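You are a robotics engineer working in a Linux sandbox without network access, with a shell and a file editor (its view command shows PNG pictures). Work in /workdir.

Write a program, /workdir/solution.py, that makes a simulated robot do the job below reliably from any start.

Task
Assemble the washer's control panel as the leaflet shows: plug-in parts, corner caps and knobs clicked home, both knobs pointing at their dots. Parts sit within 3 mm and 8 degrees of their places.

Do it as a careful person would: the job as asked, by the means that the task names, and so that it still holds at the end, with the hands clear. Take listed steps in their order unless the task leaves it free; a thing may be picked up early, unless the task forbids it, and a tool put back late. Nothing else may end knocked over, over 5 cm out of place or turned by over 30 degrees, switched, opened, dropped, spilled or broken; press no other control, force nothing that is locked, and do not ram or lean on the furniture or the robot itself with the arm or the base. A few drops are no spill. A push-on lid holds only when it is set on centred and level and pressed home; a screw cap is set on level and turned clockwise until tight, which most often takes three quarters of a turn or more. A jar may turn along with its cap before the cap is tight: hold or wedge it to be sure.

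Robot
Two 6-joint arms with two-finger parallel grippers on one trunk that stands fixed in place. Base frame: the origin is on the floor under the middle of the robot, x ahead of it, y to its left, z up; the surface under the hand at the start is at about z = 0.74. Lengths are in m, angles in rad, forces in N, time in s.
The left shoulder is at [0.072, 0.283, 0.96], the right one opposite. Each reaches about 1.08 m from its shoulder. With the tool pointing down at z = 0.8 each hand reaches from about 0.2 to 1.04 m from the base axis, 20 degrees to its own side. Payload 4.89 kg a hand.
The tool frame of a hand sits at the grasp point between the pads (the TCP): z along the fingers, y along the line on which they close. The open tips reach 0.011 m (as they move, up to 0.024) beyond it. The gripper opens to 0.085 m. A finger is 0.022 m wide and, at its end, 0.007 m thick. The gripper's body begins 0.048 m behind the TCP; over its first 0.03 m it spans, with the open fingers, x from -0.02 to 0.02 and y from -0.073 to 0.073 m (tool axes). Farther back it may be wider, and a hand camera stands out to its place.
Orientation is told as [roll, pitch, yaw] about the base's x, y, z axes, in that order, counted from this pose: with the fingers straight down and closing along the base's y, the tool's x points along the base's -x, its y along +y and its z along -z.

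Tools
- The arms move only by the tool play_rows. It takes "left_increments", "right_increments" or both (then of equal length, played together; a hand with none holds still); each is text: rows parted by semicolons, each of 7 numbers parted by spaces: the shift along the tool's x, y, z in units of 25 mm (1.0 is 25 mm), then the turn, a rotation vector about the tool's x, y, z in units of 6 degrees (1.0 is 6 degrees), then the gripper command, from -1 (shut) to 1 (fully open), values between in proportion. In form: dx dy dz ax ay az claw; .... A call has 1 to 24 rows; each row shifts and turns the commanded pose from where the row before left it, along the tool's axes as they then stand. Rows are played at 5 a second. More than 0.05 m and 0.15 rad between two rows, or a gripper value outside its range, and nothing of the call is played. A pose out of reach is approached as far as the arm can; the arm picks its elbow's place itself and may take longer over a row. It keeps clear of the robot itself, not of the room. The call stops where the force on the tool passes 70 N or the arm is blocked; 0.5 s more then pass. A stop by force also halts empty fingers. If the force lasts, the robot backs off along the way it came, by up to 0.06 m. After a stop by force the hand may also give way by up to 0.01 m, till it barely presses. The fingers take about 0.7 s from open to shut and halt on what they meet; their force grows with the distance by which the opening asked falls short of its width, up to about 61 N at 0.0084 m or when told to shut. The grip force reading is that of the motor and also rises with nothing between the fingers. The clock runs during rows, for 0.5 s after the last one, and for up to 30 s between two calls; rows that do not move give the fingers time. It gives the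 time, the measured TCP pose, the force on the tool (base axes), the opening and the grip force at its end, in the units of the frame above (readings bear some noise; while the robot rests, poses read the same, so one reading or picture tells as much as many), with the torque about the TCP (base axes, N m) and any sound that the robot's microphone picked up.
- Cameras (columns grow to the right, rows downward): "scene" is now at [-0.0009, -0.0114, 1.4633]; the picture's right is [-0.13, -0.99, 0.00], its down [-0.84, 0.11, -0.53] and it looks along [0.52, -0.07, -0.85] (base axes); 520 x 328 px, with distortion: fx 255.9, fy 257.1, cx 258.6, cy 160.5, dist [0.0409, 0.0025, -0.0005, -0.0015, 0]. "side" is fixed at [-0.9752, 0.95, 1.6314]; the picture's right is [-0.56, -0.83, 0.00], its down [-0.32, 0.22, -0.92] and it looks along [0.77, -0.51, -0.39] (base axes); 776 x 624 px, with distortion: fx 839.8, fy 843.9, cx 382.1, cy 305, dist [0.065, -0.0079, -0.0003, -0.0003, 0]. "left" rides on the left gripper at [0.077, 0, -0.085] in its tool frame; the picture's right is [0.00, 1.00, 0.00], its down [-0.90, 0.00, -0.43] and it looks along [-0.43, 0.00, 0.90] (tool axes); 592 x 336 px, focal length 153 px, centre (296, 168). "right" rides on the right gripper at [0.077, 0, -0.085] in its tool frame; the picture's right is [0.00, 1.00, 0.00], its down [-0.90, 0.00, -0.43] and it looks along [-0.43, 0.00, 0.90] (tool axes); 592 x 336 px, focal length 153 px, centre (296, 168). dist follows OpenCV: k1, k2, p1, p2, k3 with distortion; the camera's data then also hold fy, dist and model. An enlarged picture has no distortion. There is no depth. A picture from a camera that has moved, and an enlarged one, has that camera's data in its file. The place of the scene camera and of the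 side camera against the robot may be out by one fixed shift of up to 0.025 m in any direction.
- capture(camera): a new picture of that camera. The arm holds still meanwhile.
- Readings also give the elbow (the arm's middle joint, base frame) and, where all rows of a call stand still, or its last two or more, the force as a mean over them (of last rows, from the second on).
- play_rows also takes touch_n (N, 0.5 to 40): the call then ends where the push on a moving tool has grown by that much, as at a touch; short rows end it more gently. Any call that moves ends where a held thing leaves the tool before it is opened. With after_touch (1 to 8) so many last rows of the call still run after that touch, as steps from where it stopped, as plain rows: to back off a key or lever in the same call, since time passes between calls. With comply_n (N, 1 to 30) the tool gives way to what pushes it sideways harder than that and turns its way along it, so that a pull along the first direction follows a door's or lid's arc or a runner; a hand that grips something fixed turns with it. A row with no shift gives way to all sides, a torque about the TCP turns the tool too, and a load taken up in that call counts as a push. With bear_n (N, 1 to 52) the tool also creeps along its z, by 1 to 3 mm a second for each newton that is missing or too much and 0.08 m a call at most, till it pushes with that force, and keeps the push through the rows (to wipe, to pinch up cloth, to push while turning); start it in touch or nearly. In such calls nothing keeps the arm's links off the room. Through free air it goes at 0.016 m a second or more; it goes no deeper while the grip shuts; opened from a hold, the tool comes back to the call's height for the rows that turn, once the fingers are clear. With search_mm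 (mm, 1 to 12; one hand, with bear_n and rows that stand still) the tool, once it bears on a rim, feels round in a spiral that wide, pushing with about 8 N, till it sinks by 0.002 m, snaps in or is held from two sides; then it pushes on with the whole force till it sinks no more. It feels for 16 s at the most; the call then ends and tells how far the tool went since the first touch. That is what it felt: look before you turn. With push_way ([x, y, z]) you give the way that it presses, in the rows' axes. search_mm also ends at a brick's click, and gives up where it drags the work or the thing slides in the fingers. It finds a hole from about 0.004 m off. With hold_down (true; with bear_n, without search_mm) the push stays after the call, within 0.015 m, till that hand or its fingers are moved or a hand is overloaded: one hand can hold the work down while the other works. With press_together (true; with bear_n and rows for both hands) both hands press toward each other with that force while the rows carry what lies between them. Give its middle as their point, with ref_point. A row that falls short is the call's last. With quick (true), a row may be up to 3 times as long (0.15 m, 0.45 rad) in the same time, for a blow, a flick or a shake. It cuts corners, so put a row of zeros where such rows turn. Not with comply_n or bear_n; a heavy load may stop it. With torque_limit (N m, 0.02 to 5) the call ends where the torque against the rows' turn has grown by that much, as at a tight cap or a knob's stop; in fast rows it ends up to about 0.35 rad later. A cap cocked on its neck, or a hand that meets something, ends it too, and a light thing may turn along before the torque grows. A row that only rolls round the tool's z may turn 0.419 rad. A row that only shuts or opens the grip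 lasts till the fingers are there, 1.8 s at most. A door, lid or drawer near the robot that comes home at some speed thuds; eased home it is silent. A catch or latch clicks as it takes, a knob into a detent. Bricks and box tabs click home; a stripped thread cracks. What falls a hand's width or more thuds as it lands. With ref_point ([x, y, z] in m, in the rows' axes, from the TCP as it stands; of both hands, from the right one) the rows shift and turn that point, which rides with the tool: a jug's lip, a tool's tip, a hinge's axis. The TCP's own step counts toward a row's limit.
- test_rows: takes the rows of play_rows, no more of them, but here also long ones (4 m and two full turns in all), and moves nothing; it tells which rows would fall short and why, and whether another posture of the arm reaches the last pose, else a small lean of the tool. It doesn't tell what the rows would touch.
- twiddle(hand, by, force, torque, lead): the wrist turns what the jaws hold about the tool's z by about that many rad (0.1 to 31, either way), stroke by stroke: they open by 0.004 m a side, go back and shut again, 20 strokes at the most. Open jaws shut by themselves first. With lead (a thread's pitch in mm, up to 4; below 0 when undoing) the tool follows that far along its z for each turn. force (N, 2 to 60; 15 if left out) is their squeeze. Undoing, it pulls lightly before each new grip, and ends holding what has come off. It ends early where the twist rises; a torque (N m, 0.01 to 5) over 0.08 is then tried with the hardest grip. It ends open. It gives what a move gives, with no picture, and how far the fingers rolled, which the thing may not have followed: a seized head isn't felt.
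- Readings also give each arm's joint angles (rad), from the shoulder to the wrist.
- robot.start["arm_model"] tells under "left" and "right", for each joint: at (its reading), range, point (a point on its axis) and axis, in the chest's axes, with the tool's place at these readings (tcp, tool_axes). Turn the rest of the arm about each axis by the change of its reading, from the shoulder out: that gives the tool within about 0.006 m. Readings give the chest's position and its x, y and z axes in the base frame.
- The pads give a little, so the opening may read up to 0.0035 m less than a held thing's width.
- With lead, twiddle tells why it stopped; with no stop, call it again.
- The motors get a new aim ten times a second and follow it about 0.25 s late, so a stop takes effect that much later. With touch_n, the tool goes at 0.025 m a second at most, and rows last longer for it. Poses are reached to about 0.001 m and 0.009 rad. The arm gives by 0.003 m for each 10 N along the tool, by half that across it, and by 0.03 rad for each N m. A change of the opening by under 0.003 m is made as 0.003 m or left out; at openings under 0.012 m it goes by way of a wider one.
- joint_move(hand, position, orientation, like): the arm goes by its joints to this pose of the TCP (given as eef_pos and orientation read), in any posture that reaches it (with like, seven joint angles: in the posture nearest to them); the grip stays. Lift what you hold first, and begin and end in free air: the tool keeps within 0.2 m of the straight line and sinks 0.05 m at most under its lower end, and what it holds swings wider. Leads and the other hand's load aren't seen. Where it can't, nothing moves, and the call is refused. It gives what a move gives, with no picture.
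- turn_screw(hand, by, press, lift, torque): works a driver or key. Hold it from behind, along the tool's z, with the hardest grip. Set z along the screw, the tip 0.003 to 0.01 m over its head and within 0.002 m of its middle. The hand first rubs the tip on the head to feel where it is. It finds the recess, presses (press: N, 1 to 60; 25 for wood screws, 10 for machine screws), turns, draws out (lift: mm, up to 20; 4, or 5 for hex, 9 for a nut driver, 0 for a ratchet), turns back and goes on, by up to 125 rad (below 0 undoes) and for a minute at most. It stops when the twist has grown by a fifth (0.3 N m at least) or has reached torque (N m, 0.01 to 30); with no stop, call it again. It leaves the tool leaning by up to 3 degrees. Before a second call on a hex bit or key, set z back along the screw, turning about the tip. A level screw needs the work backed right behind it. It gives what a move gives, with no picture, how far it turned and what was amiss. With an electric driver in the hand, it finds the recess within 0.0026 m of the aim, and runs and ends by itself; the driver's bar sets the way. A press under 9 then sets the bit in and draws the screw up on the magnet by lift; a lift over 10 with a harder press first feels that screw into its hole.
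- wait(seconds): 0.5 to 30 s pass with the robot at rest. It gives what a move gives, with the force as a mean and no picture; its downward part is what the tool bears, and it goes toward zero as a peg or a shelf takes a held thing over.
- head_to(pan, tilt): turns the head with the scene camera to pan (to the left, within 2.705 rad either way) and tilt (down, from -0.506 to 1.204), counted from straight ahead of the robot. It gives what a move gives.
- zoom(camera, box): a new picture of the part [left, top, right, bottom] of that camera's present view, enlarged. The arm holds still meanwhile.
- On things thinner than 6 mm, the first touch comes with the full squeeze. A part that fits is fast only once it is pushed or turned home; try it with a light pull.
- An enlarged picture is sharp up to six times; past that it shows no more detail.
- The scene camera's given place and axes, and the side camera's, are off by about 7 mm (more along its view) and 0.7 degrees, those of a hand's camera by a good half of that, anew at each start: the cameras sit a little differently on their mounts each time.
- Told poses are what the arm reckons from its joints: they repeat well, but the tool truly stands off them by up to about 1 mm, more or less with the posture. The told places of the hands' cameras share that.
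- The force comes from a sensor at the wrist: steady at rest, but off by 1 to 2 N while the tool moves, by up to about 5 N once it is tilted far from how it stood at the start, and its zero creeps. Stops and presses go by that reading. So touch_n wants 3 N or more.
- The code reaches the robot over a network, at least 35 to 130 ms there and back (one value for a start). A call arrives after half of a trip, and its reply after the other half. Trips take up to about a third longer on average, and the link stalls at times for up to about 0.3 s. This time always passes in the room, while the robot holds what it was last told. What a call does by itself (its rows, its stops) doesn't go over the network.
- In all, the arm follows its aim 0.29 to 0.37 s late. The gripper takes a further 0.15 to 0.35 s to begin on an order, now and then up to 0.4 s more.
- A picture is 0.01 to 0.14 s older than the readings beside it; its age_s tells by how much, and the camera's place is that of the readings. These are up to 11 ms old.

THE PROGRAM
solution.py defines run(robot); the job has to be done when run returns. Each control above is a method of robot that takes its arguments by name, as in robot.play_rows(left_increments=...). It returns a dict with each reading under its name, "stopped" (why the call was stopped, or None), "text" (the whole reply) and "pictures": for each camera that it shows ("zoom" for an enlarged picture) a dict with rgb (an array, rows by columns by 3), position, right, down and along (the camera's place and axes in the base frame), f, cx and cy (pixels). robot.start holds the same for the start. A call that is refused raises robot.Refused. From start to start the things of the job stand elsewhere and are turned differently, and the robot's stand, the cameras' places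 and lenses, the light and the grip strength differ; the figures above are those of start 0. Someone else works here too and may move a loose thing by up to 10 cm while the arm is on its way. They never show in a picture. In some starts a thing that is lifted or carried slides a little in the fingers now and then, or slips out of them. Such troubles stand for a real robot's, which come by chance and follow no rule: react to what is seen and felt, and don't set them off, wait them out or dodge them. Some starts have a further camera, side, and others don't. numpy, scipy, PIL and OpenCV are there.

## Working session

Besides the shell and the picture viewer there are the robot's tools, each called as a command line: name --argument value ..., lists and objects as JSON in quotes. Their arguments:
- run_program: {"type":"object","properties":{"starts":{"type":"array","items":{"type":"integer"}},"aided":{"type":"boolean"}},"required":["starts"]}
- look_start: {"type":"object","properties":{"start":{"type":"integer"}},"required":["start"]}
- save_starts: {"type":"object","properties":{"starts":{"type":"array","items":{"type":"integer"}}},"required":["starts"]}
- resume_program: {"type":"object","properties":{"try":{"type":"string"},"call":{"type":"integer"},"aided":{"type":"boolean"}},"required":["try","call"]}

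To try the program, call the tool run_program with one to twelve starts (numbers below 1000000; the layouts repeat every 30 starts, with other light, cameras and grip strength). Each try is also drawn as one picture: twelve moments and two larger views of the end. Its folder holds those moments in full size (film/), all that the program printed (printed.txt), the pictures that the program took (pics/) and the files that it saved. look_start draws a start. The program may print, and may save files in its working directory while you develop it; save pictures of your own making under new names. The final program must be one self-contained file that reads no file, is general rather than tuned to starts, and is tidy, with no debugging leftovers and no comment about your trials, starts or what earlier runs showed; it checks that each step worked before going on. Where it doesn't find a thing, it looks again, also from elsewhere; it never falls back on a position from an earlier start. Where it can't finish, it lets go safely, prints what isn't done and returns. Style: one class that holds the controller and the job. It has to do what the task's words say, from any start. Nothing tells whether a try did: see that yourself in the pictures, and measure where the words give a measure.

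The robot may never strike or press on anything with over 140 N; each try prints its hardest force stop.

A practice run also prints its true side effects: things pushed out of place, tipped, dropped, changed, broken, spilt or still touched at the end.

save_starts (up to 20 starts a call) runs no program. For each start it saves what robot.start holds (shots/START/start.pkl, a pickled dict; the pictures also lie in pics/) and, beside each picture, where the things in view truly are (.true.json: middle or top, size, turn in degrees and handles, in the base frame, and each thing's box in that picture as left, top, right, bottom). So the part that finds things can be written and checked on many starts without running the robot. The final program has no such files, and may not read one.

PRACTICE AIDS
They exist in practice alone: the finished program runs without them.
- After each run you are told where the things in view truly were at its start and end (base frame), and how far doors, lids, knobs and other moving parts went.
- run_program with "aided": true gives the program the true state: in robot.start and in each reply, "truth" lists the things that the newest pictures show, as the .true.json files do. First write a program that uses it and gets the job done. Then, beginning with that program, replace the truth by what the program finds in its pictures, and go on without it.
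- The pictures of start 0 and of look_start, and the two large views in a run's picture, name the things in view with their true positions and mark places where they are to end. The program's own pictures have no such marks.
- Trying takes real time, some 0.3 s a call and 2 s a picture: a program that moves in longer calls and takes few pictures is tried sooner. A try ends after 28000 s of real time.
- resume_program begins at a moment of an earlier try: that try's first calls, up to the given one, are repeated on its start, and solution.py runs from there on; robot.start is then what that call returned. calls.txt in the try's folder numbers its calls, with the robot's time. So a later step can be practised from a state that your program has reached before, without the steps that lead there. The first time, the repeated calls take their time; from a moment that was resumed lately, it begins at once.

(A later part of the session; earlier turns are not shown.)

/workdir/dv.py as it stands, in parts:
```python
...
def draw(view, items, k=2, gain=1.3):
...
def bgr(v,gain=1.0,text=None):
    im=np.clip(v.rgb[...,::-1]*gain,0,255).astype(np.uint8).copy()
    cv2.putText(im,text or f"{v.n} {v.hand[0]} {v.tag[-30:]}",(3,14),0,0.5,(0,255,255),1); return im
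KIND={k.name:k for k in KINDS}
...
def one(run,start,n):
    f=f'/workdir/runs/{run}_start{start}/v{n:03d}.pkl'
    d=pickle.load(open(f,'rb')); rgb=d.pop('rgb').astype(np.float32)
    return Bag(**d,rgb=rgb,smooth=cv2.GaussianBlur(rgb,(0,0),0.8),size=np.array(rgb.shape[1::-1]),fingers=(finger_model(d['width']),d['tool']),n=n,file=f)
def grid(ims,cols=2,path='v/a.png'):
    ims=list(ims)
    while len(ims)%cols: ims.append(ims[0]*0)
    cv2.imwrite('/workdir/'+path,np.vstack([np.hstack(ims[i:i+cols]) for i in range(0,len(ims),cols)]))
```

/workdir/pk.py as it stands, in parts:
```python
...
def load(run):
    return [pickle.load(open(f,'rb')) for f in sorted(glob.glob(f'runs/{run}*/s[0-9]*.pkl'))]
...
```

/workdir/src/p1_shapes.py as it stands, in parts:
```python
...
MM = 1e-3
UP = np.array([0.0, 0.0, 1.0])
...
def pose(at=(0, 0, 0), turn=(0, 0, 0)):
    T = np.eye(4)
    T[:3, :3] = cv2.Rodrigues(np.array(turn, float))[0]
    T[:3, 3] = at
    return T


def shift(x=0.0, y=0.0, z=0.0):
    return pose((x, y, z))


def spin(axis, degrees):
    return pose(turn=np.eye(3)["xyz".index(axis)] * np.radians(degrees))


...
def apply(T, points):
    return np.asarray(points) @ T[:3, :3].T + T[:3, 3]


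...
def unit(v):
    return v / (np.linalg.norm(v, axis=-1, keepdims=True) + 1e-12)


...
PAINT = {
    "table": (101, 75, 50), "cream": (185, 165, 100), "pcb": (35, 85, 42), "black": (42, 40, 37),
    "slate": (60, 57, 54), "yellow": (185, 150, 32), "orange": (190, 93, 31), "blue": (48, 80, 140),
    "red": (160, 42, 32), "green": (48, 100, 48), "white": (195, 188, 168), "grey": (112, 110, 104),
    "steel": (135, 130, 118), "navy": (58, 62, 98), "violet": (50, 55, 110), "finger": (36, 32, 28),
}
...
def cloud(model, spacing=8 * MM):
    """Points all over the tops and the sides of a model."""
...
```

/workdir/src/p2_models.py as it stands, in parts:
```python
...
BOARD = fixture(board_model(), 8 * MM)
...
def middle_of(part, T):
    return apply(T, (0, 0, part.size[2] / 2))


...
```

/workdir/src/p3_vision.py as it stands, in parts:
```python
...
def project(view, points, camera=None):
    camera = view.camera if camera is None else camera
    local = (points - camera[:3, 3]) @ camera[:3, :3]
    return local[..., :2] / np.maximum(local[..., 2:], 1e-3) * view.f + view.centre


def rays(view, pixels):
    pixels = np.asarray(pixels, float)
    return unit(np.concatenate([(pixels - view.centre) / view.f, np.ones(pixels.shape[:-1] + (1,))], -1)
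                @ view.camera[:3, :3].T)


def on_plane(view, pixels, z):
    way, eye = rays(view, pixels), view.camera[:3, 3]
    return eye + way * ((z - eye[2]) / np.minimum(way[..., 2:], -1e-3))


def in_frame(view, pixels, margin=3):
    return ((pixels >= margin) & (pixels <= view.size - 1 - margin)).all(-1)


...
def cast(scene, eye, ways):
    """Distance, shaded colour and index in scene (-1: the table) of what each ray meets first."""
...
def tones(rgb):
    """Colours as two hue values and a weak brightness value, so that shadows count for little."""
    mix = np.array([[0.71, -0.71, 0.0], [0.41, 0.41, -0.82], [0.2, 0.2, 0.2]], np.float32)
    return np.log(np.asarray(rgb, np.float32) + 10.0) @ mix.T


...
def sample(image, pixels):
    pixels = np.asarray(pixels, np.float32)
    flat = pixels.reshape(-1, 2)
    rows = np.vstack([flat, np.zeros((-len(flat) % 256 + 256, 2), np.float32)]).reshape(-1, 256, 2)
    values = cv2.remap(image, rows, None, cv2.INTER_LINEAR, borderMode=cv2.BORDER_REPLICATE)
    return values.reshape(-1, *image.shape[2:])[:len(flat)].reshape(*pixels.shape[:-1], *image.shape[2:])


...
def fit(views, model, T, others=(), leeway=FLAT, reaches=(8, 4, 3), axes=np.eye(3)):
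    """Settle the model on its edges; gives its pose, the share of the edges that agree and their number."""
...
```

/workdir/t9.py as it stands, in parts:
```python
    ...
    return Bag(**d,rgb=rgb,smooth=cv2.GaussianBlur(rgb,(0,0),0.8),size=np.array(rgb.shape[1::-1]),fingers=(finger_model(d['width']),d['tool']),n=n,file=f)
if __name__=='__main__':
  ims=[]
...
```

```bash
cd /workdir; cat > t11.py <<'E'
from dv import *
def recs():
    out=[]
    for st in (2,3,4,5):
        for r in pickle.load(open(f'runs/018_start{st}/records.pkl','rb')):
            r['st']=st; out.append(r)
    return out
if __name__=='__main__':
    ims=[]
    for i,r in enumerate(recs()):
        t=min(r['things'],key=lambda t:np.linalg.norm(np.array(t['centre'])-r['middle']))
        print(i,r['st'],r['name'],r['before'],r['after'],r['close'],r['middle'],t['tilt'],t['foot_top_z'])
        if r['close']:
            v=one('018',r['st'],r['close'][len(r['close'])//2]); im=bgr(v,1.3,f"{i} {r['name']}")[:,128:464].copy(); cv2.putText(im,f"{i} {r['name']}",(3,20),0,0.7,(0,255,255),2)
            ims.append(cv2.resize(im,(200,200),interpolation=cv2.INTER_AREA))
    grid(ims,7)
E
python3 t11.py; grep -h TROUBLE runs/018*/log.txt
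```

```text
0 2 green button [18, 19, 20] [24, 25, 26] [27, 28, 29] [ 0.446 -0.072  0.761] 93 [0.746, 0.776]
1 2 buzzer [24, 25, 26] [33, 34, 35] [36, 37, 38] [ 0.491 -0.258  0.767] 0 [0.758, 0.777]
2 2 blue relay [33, 34, 35] [43, 44, 45] [46, 47, 48] [ 0.495 -0.167  0.764] 90 [0.752, 0.777]
3 2 white button [43, 44, 45] [52, 53, 54] [55, 56, 57] [ 0.473 -0.184  0.761] 94 [0.746, 0.776]
4 2 fuse [52, 53, 54] [64, 65, 66] [67, 68, 69] [ 0.493 -0.232  0.762] 116 [0.752, 0.772]
5 2 corner cap [64, 65, 66] [73, 74, 75] [76, 77, 78] [0.463 0.111 0.748] 0 [0.74, 0.756]
6 2 display [73, 74, 75] [83, 84, 85] [86, 87, 88] [ 0.467 -0.058  0.778] 154 [0.752, 0.804]
7 2 yellow relay [92, 93, 94] [99, 100, 101] [102, 103, 104] [ 0.468 -0.002  0.76 ] 90 [0.752, 0.769]
8 3 green button [18, 19, 20] [24, 25, 26] [27, 28, 29] [0.556 0.    0.761] 93 [0.746, 0.776]
9 3 buzzer [24, 25, 26] [33, 34, 35] [36, 37, 38] [ 0.495 -0.027  0.749] 90 [0.739, 0.759]
10 3 blue relay [33, 34, 35] [43, 44, 45] [46, 47, 48] [ 0.583 -0.135  0.763] 73 [0.751, 0.775]
11 3 white button [43, 44, 45] [52, 53, 54] [55, 56, 57] [ 0.561 -0.089  0.767] 92 [0.751, 0.782]
12 3 fuse [52, 53, 54] [62, 63, 64] [65, 66, 67] [0.56  0.055 0.757] 90 [0.752, 0.763]
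13 3 corner cap [62, 63, 64] [71, 72, 73] [74, 75, 76] [ 0.49  -0.046  0.748] 90 [0.738, 0.759]
14 3 display [71, 72, 73] [87, 88, 89] [90, 91, 92] [0.587 0.06  0.773] 95 [0.758, 0.788]
15 3 yellow relay [96, 97, 98] [103, 104, 105] [106, 107, 108] [ 0.607 -0.083  0.765] 90 [0.752, 0.777]
16 4 green button [18, 19, 20] [24, 25, 26] [27, 28, 29] [ 0.445 -0.132  0.761] 93 [0.746, 0.776]
17 4 blue relay [24, 25, 26] [36, 37, 38] [39, 40, 41] [0.462 0.009 0.76 ] 90 [0.752, 0.769]
18 4 white button [36, 37, 38] [45, 46, 47] [48, 49, 50] [ 0.437 -0.074  0.768] 0 [0.752, 0.785]
19 4 fuse [45, 46, 47] [55, 56, 57] [58, 59, 60] [ 0.483 -0.004  0.764] 76 [0.753, 0.775]
20 4 corner cap [55, 56, 57] [64, 65, 66] [67, 68, 69] [0.363 0.054 0.748] 0 [0.74, 0.756]
21 4 display [64, 65, 66] [75, 76, 77] [78, 79, 80] [0.479 0.132 0.752] 90 [0.74, 0.764]
22 4 yellow relay [84, 85, 86] [91, 92, 93] [94, 95, 96] [ 0.448 -0.065  0.762] 90 [0.752, 0.772]
23 5 green button [18, 19, 20] [24, 25, 26] [27, 28, 29] [ 0.473 -0.022  0.761] 93 [0.746, 0.776]
24 5 buzzer [24, 25, 26] [33, 34, 35] [36, 37, 38] [ 0.511 -0.106  0.761] 90 [0.748, 0.773]
25 5 blue relay [33, 34, 35] [43, 44, 45] [46, 47, 48] [0.515 0.02  0.762] 90 [0.752, 0.772]
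26 5 white button [43, 44, 45] [52, 53, 54] [55, 56, 57] [ 0.459 -0.085  0.761] 94 [0.746, 0.776]
27 5 fuse [52, 53, 54] [62, 63, 64] [65, 66, 67] [0.516 0.109 0.763] 90 [0.752, 0.773]
28 5 corner cap [62, 63, 64] [71, 72, 73] [74, 75, 76] [0.411 0.211 0.748] 0 [0.74, 0.756]
29 5 display [71, 72, 73] [81, 82, 83] [84, 85, 86] [0.483 0.155 0.781] 73 [0.752, 0.81]
30 5 yellow relay [90, 91, 92] [97, 98, 99] [100, 101, 102] [ 0.471 -0.056  0.767] 79 [0.753, 0.782]
```

View /workdir/v/a.png

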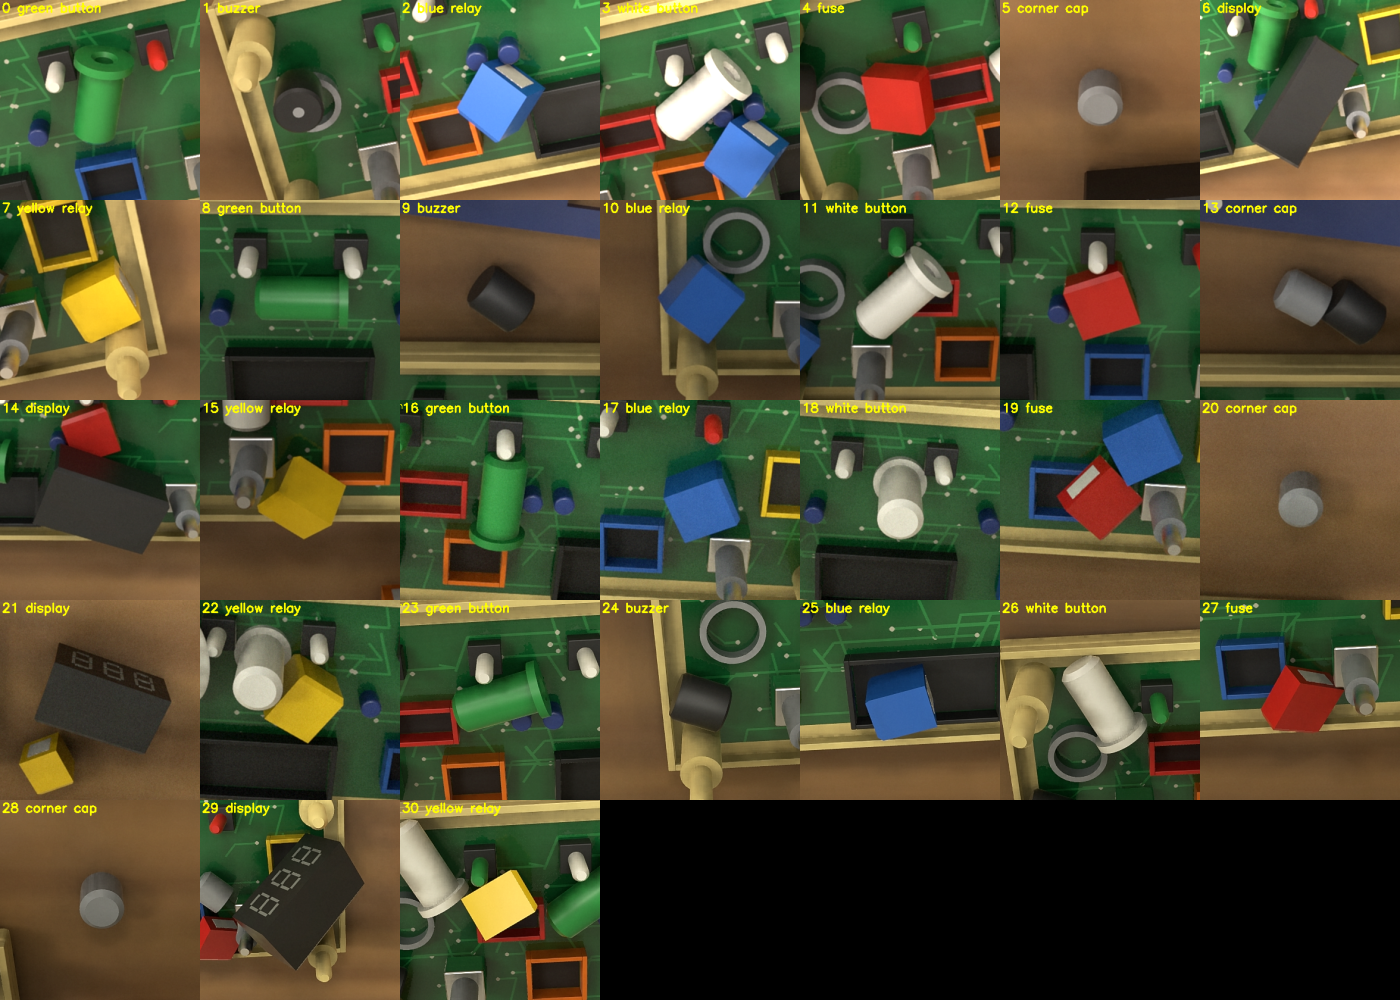

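```bash
cd /workdir && cat > t12.py <<'E'
from t11 import *
def novelty(before, after, carry, level):
    """For each pixel of the later picture: 1 where it differs from the earlier one, -1 where it does not."""
    pixels = np.stack(np.meshgrid(*map(np.arange, after.size)), -1)
    old = sample(before.smooth, project(before, apply(carry, on_plane(after, pixels, level))))
    new, old = tones(cv2.GaussianBlur(after.rgb,(0,0),1.1)) * (1, 1, 1.5), tones(old) * (1, 1, 1.5)
    kernel = np.ones((3, 3), np.uint8)
    new = new - np.median(new - old, axis=(0, 1))
    gap = np.maximum(np.maximum(cv2.erode(old, kernel) - new, new - cv2.dilate(old, kernel)), 0)
    return np.linalg.norm(gap, axis=2)
if __name__=='__main__':
    import sys
    R=recs(); ims=[]
    for i in map(int,sys.argv[1:]):
        r=R[i]; row=[]
        for a,b in zip(r['before'],r['after']):
            A,B=one('018',r['st'],a),one('018',r['st'],b)
            d=novelty(A,B,np.eye(4),0.758)
            row.append(cv2.resize(cv2.applyColorMap(np.uint8(np.clip(d/0.4,0,1)*255),cv2.COLORMAP_INFERNO),(395,224),interpolation=cv2.INTER_AREA))
        ims+= [cv2.resize(bgr(B,1.3,f"{i} {r['name']}"),(395,224),interpolation=cv2.INTER_AREA)]+row
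    grid(ims,4)
E
python3 t12.py 0 8 16 1 24 14
```

```text
(no output)
```

View /workdir/v/a.png

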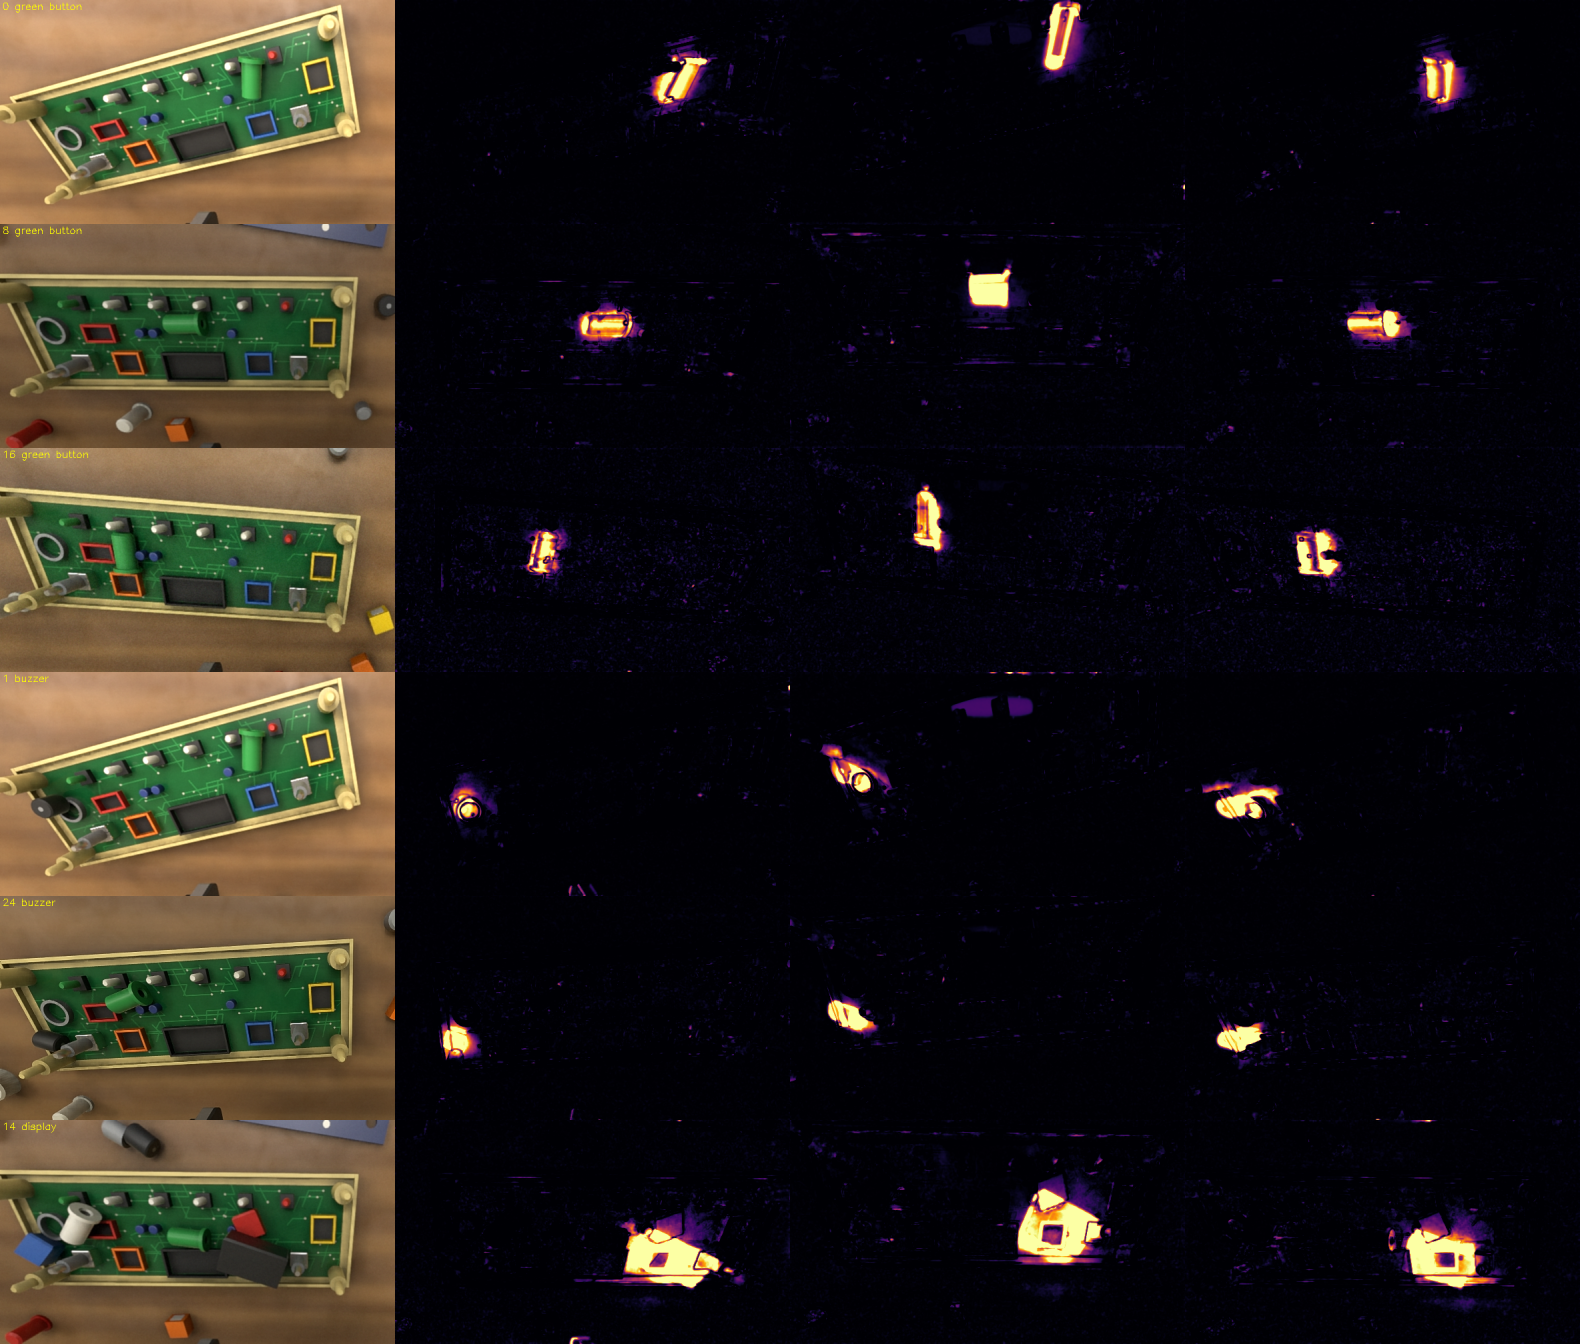

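```bash
cd /workdir && cat > src/p3x_fallen.py <<'E'


# ---------------------------------------------------------------- finding what has fallen on the board or the fascia


def novelty(before, after, carry, level):
    """For each pixel of the later picture: 1 where it differs from the earlier one, -1 where it does not. carry leads
    from the later places of things at about this level to their earlier ones."""
    pixels = np.stack(np.meshgrid(*map(np.arange, after.size)), -1)
    old = tones(sample(before.smooth, project(before, apply(carry, on_plane(after, pixels, level))))) * (1, 1, 1.5)
    new = tones(cv2.GaussianBlur(after.rgb, (0, 0), 1.1)) * (1, 1, 1.5)
    new -= np.median(new - old, axis=(0, 1))
    gap = np.maximum(np.maximum(cv2.erode(old, None) - new, new - cv2.dilate(old, None)), 0)
    return np.float32(np.clip(np.linalg.norm(gap, axis=2) / 0.12 - 1, -1, 1))


def support(views, points):
    """How strongly the pictures' evidence speaks for something being at each of the points."""
    return sum(sample(view.evidence, project(view, points)) * in_frame(view, project(view, points), 0)
               for view in views) / len(views)


def crease_field(view, blur):
    """The direction of the picture's edges, as a vector at twice their angle."""
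    gx, gy = (cv2.Sobel(tones(view.smooth), cv2.CV_32F, *order) for order in ((1, 0), (0, 1)))
    field = np.dstack([(gy * gy - gx * gx).sum(2), -2 * (gx * gy).sum(2)])
    return cv2.GaussianBlur(field / (np.linalg.norm(field, axis=2, keepdims=True) + 0.08), (0, 0), blur)


def creases(body):
    """Points along the edges of a solid: their places and directions, and the normals of the faces that meet there."""
    sides, count = body.normals[:-2], len(body.lower)
    a = np.vstack([body.lower, body.upper, body.lower])
    b = np.vstack([np.roll(body.lower, -1, 0), np.roll(body.upper, -1, 0), body.upper])
    faces_met = np.stack([np.tile(sides, (3, 1)), np.vstack([[-UP] * count, [UP] * count, np.roll(sides, 1, 0)])])
    length = np.linalg.norm(b - a, axis=1)
    spacing = max(3.5 * MM, length.max() / 20)
    k = np.repeat(np.arange(len(a)), np.ceil(length / spacing).astype(int))
    share = np.concatenate([(np.arange(n) + 0.5) / n for n in np.bincount(k)])
    return Bag(places=a[k] + (b - a)[k] * share[:, None], ways=unit(b - a)[k], normals=faces_met[:, k],
               sharp=(k < 2 * count) | (not body.smooth))


def tumble_search(part, middle, spread, portraits, views):
    """Likely poses of a part that may lie any way up near this middle: a swarm of guesses closes in on those that
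    fill what is new in the portraits and that have their edges where the views show edges."""
    body = max(part.model, key=lambda body: body.radius)
    edges, random = creases(body), np.random.default_rng(0)
    inside = (cloud([body], body.radius / 2) - body.middle) * 0.85
    turns, places = Rotation.random(3000, random_state=0), middle + random.normal(0, spread, (3000, 3))
    for blur in np.geomspace(spread * 0.7, 0.4 * MM, 14):
        R = turns.as_matrix().transpose(0, 2, 1)
        score = 0.3 * support(portraits, inside @ R + places[:, None]).mean(1)
        points, ways, normals = (edges.places - body.middle) @ R + places[:, None], edges.ways @ R, edges.normals[:, None] @ R
        for view in views:
            eye, pixels = view.camera[:3, 3], project(view, points)
            facing = (normals * (eye - points)).sum(3) > 0
            shown = (facing[0] != facing[1]) | (facing[0] & edges.sharp)
            x, y = np.moveaxis(unit(project(view, points + MM * ways) - pixels), 2, 0)
            sigma = blur * view.f / np.linalg.norm(middle - eye)
            field = sample(crease_field(view, sigma), pixels) * (1 + sigma / 2)
            score += ((field[..., 0] * (x * x - y * y) + field[..., 1] * 2 * x * y) * shown).sum(1) / shown.sum(1) / len(views)
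        order = np.argsort(-score)
        best = pose(places[order[0]], turns[order[0]].as_rotvec())
        kept = np.repeat(order[:300], 10)
        jolt = random.normal(0, blur, (2, 3000, 3)) * (np.arange(3000) % 10 > 0)[:, None]
        turns, places = Rotation.from_rotvec(jolt[0] / body.radius) * turns[kept], places[kept] + 0.7 * jolt[1]
    flips = [spin("x", 0), spin("x", 180)]
    if not part.round:
        flips = [pose(turn=turn) for turn in Rotation.create_group("O").as_rotvec()]
    return [best @ flip @ shift(*-body.middle) for flip in flips]
E
cat >> dv.py <<'E'
exec(open('/workdir/src/p3x_fallen.py').read())
E
cat > t13.py <<'E'
from t11 import *
import sys,time
R=recs(); ims=[]
for i in (map(int,sys.argv[1:]) if len(sys.argv)>1 else range(len(R))):
    r=R[i]; P=KIND[r['name']]
    if i in (5,20,28,21): continue
    t0=time.time(); por=[]
    for a,b in zip(r['before'],r['after']):
        A,B=one('018',r['st'],a),one('018',r['st'],b)
        B.evidence=novelty(A,B,np.eye(4),0.758); por.append(B)
    board=B.board
    g=np.stack(np.meshgrid(np.arange(-180,181,3),np.arange(-90,91,3),np.arange(6,66,3),indexing='ij'),-1)*MM
    pts=apply(board,g)
    from scipy.ndimage import gaussian_filter
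    s=gaussian_filter(support(por,pts),0.4*P.size.mean()/0.003*0.8,mode='constant',cval=-1)
    k=np.unravel_index(s.argmax(),s.shape); c=pts[k]
    V=[one('018',r['st'],n) for n in r['close']]
    poses=tumble_search(P,c,0.004,por,V)
    t1=time.time()
    fits=sorted((fit(V,P.model,T,[(BOARD.model,board)],(0.003,)*3+(0.1,)*3,(9,5,3)) for T in poses),key=lambda f:-f.share)
    f=fits[0]
    t=min(r['things'],key=lambda t:np.linalg.norm(np.array(t['centre'])-r['middle']))
    print(i,r['name'],'s %.2f'%s.max(),'loc',np.round((c-r['middle'])*1000),'fit',np.round((middle_of(P,f.pose)-r['middle'])*1000,1),'tilt',round(np.degrees(np.arccos(f.pose[2,2]))),t['tilt'],[round(float(x.share),2) for x in fits[:4]],'%.1f %.1f'%(t1-t0,time.time()-t1),flush=True)
    im=draw(V[1],[(P.model,f.pose,[(BOARD.model,board)])],k=1)[:,128:464].copy(); cv2.putText(im,f"{i} {f.share:.2f}",(3,20),0,0.7,(0,255,255),2)
    ims.append(cv2.resize(im,(224,224),interpolation=cv2.INTER_AREA))
grid(ims,7)
E
python3 t13.py
```

```text
0 green button s 0.65 loc [ 2. -0.  0.] fit [-0.3 -0.3 -0.4] tilt 93 93 [0.42, 0.23] 5.9 0.1
1 buzzer s 0.59 loc [-1. -2. -6.] fit [ 0.1 -0.1  0.2] tilt 1 0 [0.61, 0.44] 4.5 0.1
2 blue relay s 0.91 loc [ 1.  1. -3.] fit [ 0.2  0.2 -0.2] tilt 90 90 [0.73, 0.73, 0.55, 0.52] 2.7 0.8
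3 white button s 0.72 loc [-1.  3.  0.] fit [ 0.2 -0.3 -0.6] tilt 93 94 [0.75, 0.34] 5.5 0.1
4 fuse s 0.92 loc [ 1. -2. -1.] fit [-0.1 -0.2 -0.6] tilt 116 116 [0.73, 0.72, 0.5, 0.49] 2.6 0.8
6 display s 0.79 loc [-2.  2. -8.] fit [ 0.4 -0.  -0.9] tilt 154 154 [0.69, 0.69, 0.21, 0.21] 3.7 1.6
7 yellow relay s 0.83 loc [0. 2. 4.] fit [-0.1  0.4  0.2] tilt 90 90 [0.84, 0.82, 0.6, 0.6] 2.7 0.7
8 green button s 0.70 loc [2. 3. 0.] fit [-0.7  1.2 -1. ] tilt 96 93 [0.36, 0.16] 6.2 0.1
9 buzzer s 0.89 loc [66. 27. 15.] fit [66.6 29.4 19.3] tilt 105 90 [0.0, 0.0] 4.6 0.0
10 blue relay s 0.91 loc [1. 3. 1.] fit [-1.2  0.7  0. ] tilt 74 73 [0.87, 0.85, 0.58, 0.56] 2.7 0.8
11 white button s 0.83 loc [-1.  2. -6.] fit [-0.8 -0.1 -0.2] tilt 92 92 [0.94, 0.43] 5.5 0.1
12 fuse s 0.92 loc [2. 2. 1.] fit [-0.4  0.6  0.5] tilt 90 90 [0.91, 0.91, 0.65, 0.65] 2.8 0.8
13 corner cap s 0.64 loc [157. 210.   7.] fit [162.2 216.8  -5.8] tilt 142 90 [0.0, 0.0] 4.3 0.0
14 display s 0.68 loc [-1. -3.  0.] fit [-0.5  0.6  0.2] tilt 94 95 [0.52, 0.51, 0.35, 0.3] 3.8 1.7
15 yellow relay s 0.89 loc [-2.  2. -1.] fit [-0.7  0.1 -0.6] tilt 90 90 [0.9, 0.89, 0.53, 0.52] 3.0 0.8
16 green button s 0.52 loc [1. 0. 0.] fit [ 1.2  0.8 -3.1] tilt 90 93 [0.34, 0.21] 5.7 0.1
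17 blue relay s 0.92 loc [ 0. -1.  1.] fit [-0.2  0.4  0.4] tilt 90 90 [0.7, 0.67, 0.46, 0.45] 2.8 0.8
18 white button s 0.60 loc [ 4. -0. -7.] fit [ 0.  -0.3  0.4] tilt 0 0 [0.7, 0.19] 5.7 0.1
19 fuse s 0.93 loc [-1. -1. -3.] fit [-0.7  0.3 -0.4] tilt 75 76 [0.65, 0.64, 0.55, 0.54] 2.4 0.7
22 yellow relay s 0.88 loc [ 3.  2. -1.] fit [-0.8  0.6 -0. ] tilt 89 90 [0.62, 0.6, 0.42, 0.41] 2.6 0.8
23 green button s 0.65 loc [-0.  2.  0.] fit [0.3 0.1 0. ] tilt 93 93 [0.56, 0.28] 5.7 0.1
24 buzzer s 0.79 loc [-1.  1.  0.] fit [ 1.3  0.2 -0.4] tilt 88 90 [0.61, 0.51] 4.6 0.1
25 blue relay s 0.87 loc [ 1.  2. -1.] fit [0.8 0.3 0.4] tilt 90 90 [0.88, 0.87, 0.58, 0.56] 2.9 0.8
26 white button s 0.76 loc [-1.  1.  0.] fit [2.4 1.4 0. ] tilt 94 94 [0.4, 0.39] 5.8 0.1
27 fuse s 0.89 loc [ 1. -0. -2.] fit [ 0.7  0.7 -0.2] tilt 90 90 [0.91, 0.91, 0.63, 0.63] 3.0 0.8
29 display s 0.76 loc [ 4.  3. -8.] fit [ 0.4  0.8 -0.3] tilt 73 73 [0.78, 0.77, 0.51, 0.51] 3.5 1.7
30 yellow relay s 0.91 loc [ 1.  0. -3.] fit [1.  0.5 0.5] tilt 79 79 [0.87, 0.86, 0.63, 0.63] 2.6 0.8
```

View /workdir/v/a.png

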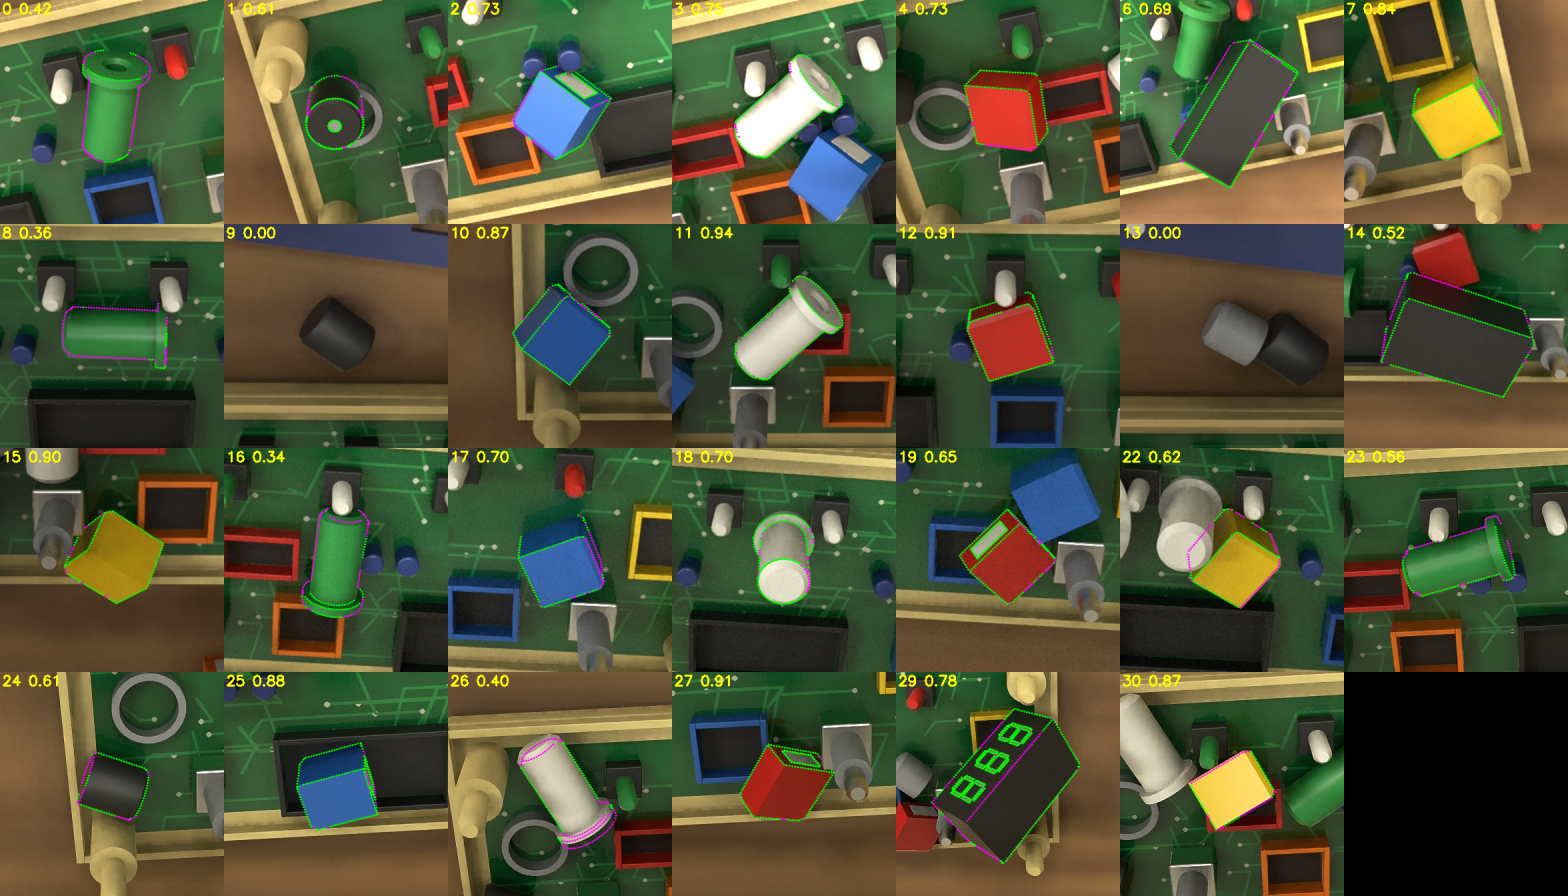

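```bash
cd /workdir && cat > t14.py <<'E'
from t11 import *
R=recs()
for i in (0,8,16,23,2,17,4,12,7,15,3,11,1,24):
    r=R[i]; P=KIND[r['name']]
    out=[]
    for n in r['close']:
        v=one('018',r['st'],n)
        c=project(v,r['middle']); x,y=np.int32(c)
        patch=v.rgb[y-22:y+23,x-22:x+23].reshape(-1,3)
        px=np.stack(np.meshgrid(np.arange(0,592,6),np.arange(0,336,6)),-1).reshape(-1,2)
        d,col,own=cast([(BOARD.model,v.board)],v.camera[:3,3],rays(v,px))
        m=np.abs(col-PAINT['pcb']).sum(1)<1
        out.append((np.median(patch,0).astype(int).tolist(), np.median(v.rgb[px[m,1],px[m,0]],0).astype(int).tolist()))
    print(r['st'],r['name'],out)
E
python3 t14.py
```

```text
2 green button [([45, 98, 47], [42, 75, 44]), ([56, 128, 61], [49, 79, 46]), ([92, 165, 96], [38, 85, 45])]
3 green button [([36, 83, 41], [32, 54, 34]), ([45, 98, 51], [35, 58, 34]), ([34, 90, 42], [22, 54, 29])]
4 green button [([34, 80, 38], [30, 57, 32]), ([47, 119, 56], [38, 66, 38]), ([66, 121, 71], [29, 68, 35])]
5 green button [([38, 89, 41], [27, 52, 28]), ([49, 107, 54], [37, 62, 35]), ([51, 115, 57], [26, 66, 33])]
2 blue relay [([39, 55, 80], [62, 95, 68]), ([84, 128, 204], [55, 88, 53]), ([84, 114, 174], [50, 89, 56])]
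4 blue relay [([62, 86, 129], [52, 75, 54]), ([45, 79, 134], [40, 67, 40]), ([38, 71, 123], [30, 61, 34])]
2 fuse [([160, 49, 40], [41, 60, 37]), ([180, 46, 35], [45, 63, 38]), ([197, 60, 51], [42, 71, 42])]
3 fuse [([129, 50, 46], [28, 47, 29]), ([141, 37, 28], [35, 57, 34]), ([124, 30, 24], [19, 45, 23])]
2 yellow relay [([183, 149, 56], [49, 62, 35]), ([203, 163, 34], [52, 55, 32]), ([188, 151, 31], [38, 48, 29])]
3 yellow relay [([131, 104, 16], [47, 69, 43]), ([121, 97, 13], [29, 50, 29]), ([140, 112, 21], [34, 62, 35])]
2 white button [([156, 146, 130], [40, 64, 50]), ([254, 241, 219], [53, 89, 52]), ([231, 219, 199], [48, 83, 50])]
3 white button [([124, 117, 102], [26, 48, 28]), ([171, 166, 152], [33, 53, 32]), ([162, 158, 145], [24, 54, 29])]
2 buzzer [([64, 61, 57], [37, 65, 37]), ([48, 45, 41], [43, 67, 40]), ([61, 58, 54], [37, 74, 40])]
5 buzzer [([56, 55, 50], [43, 69, 45]), ([53, 52, 48], [34, 56, 33]), ([47, 45, 41], [28, 57, 31])]
```

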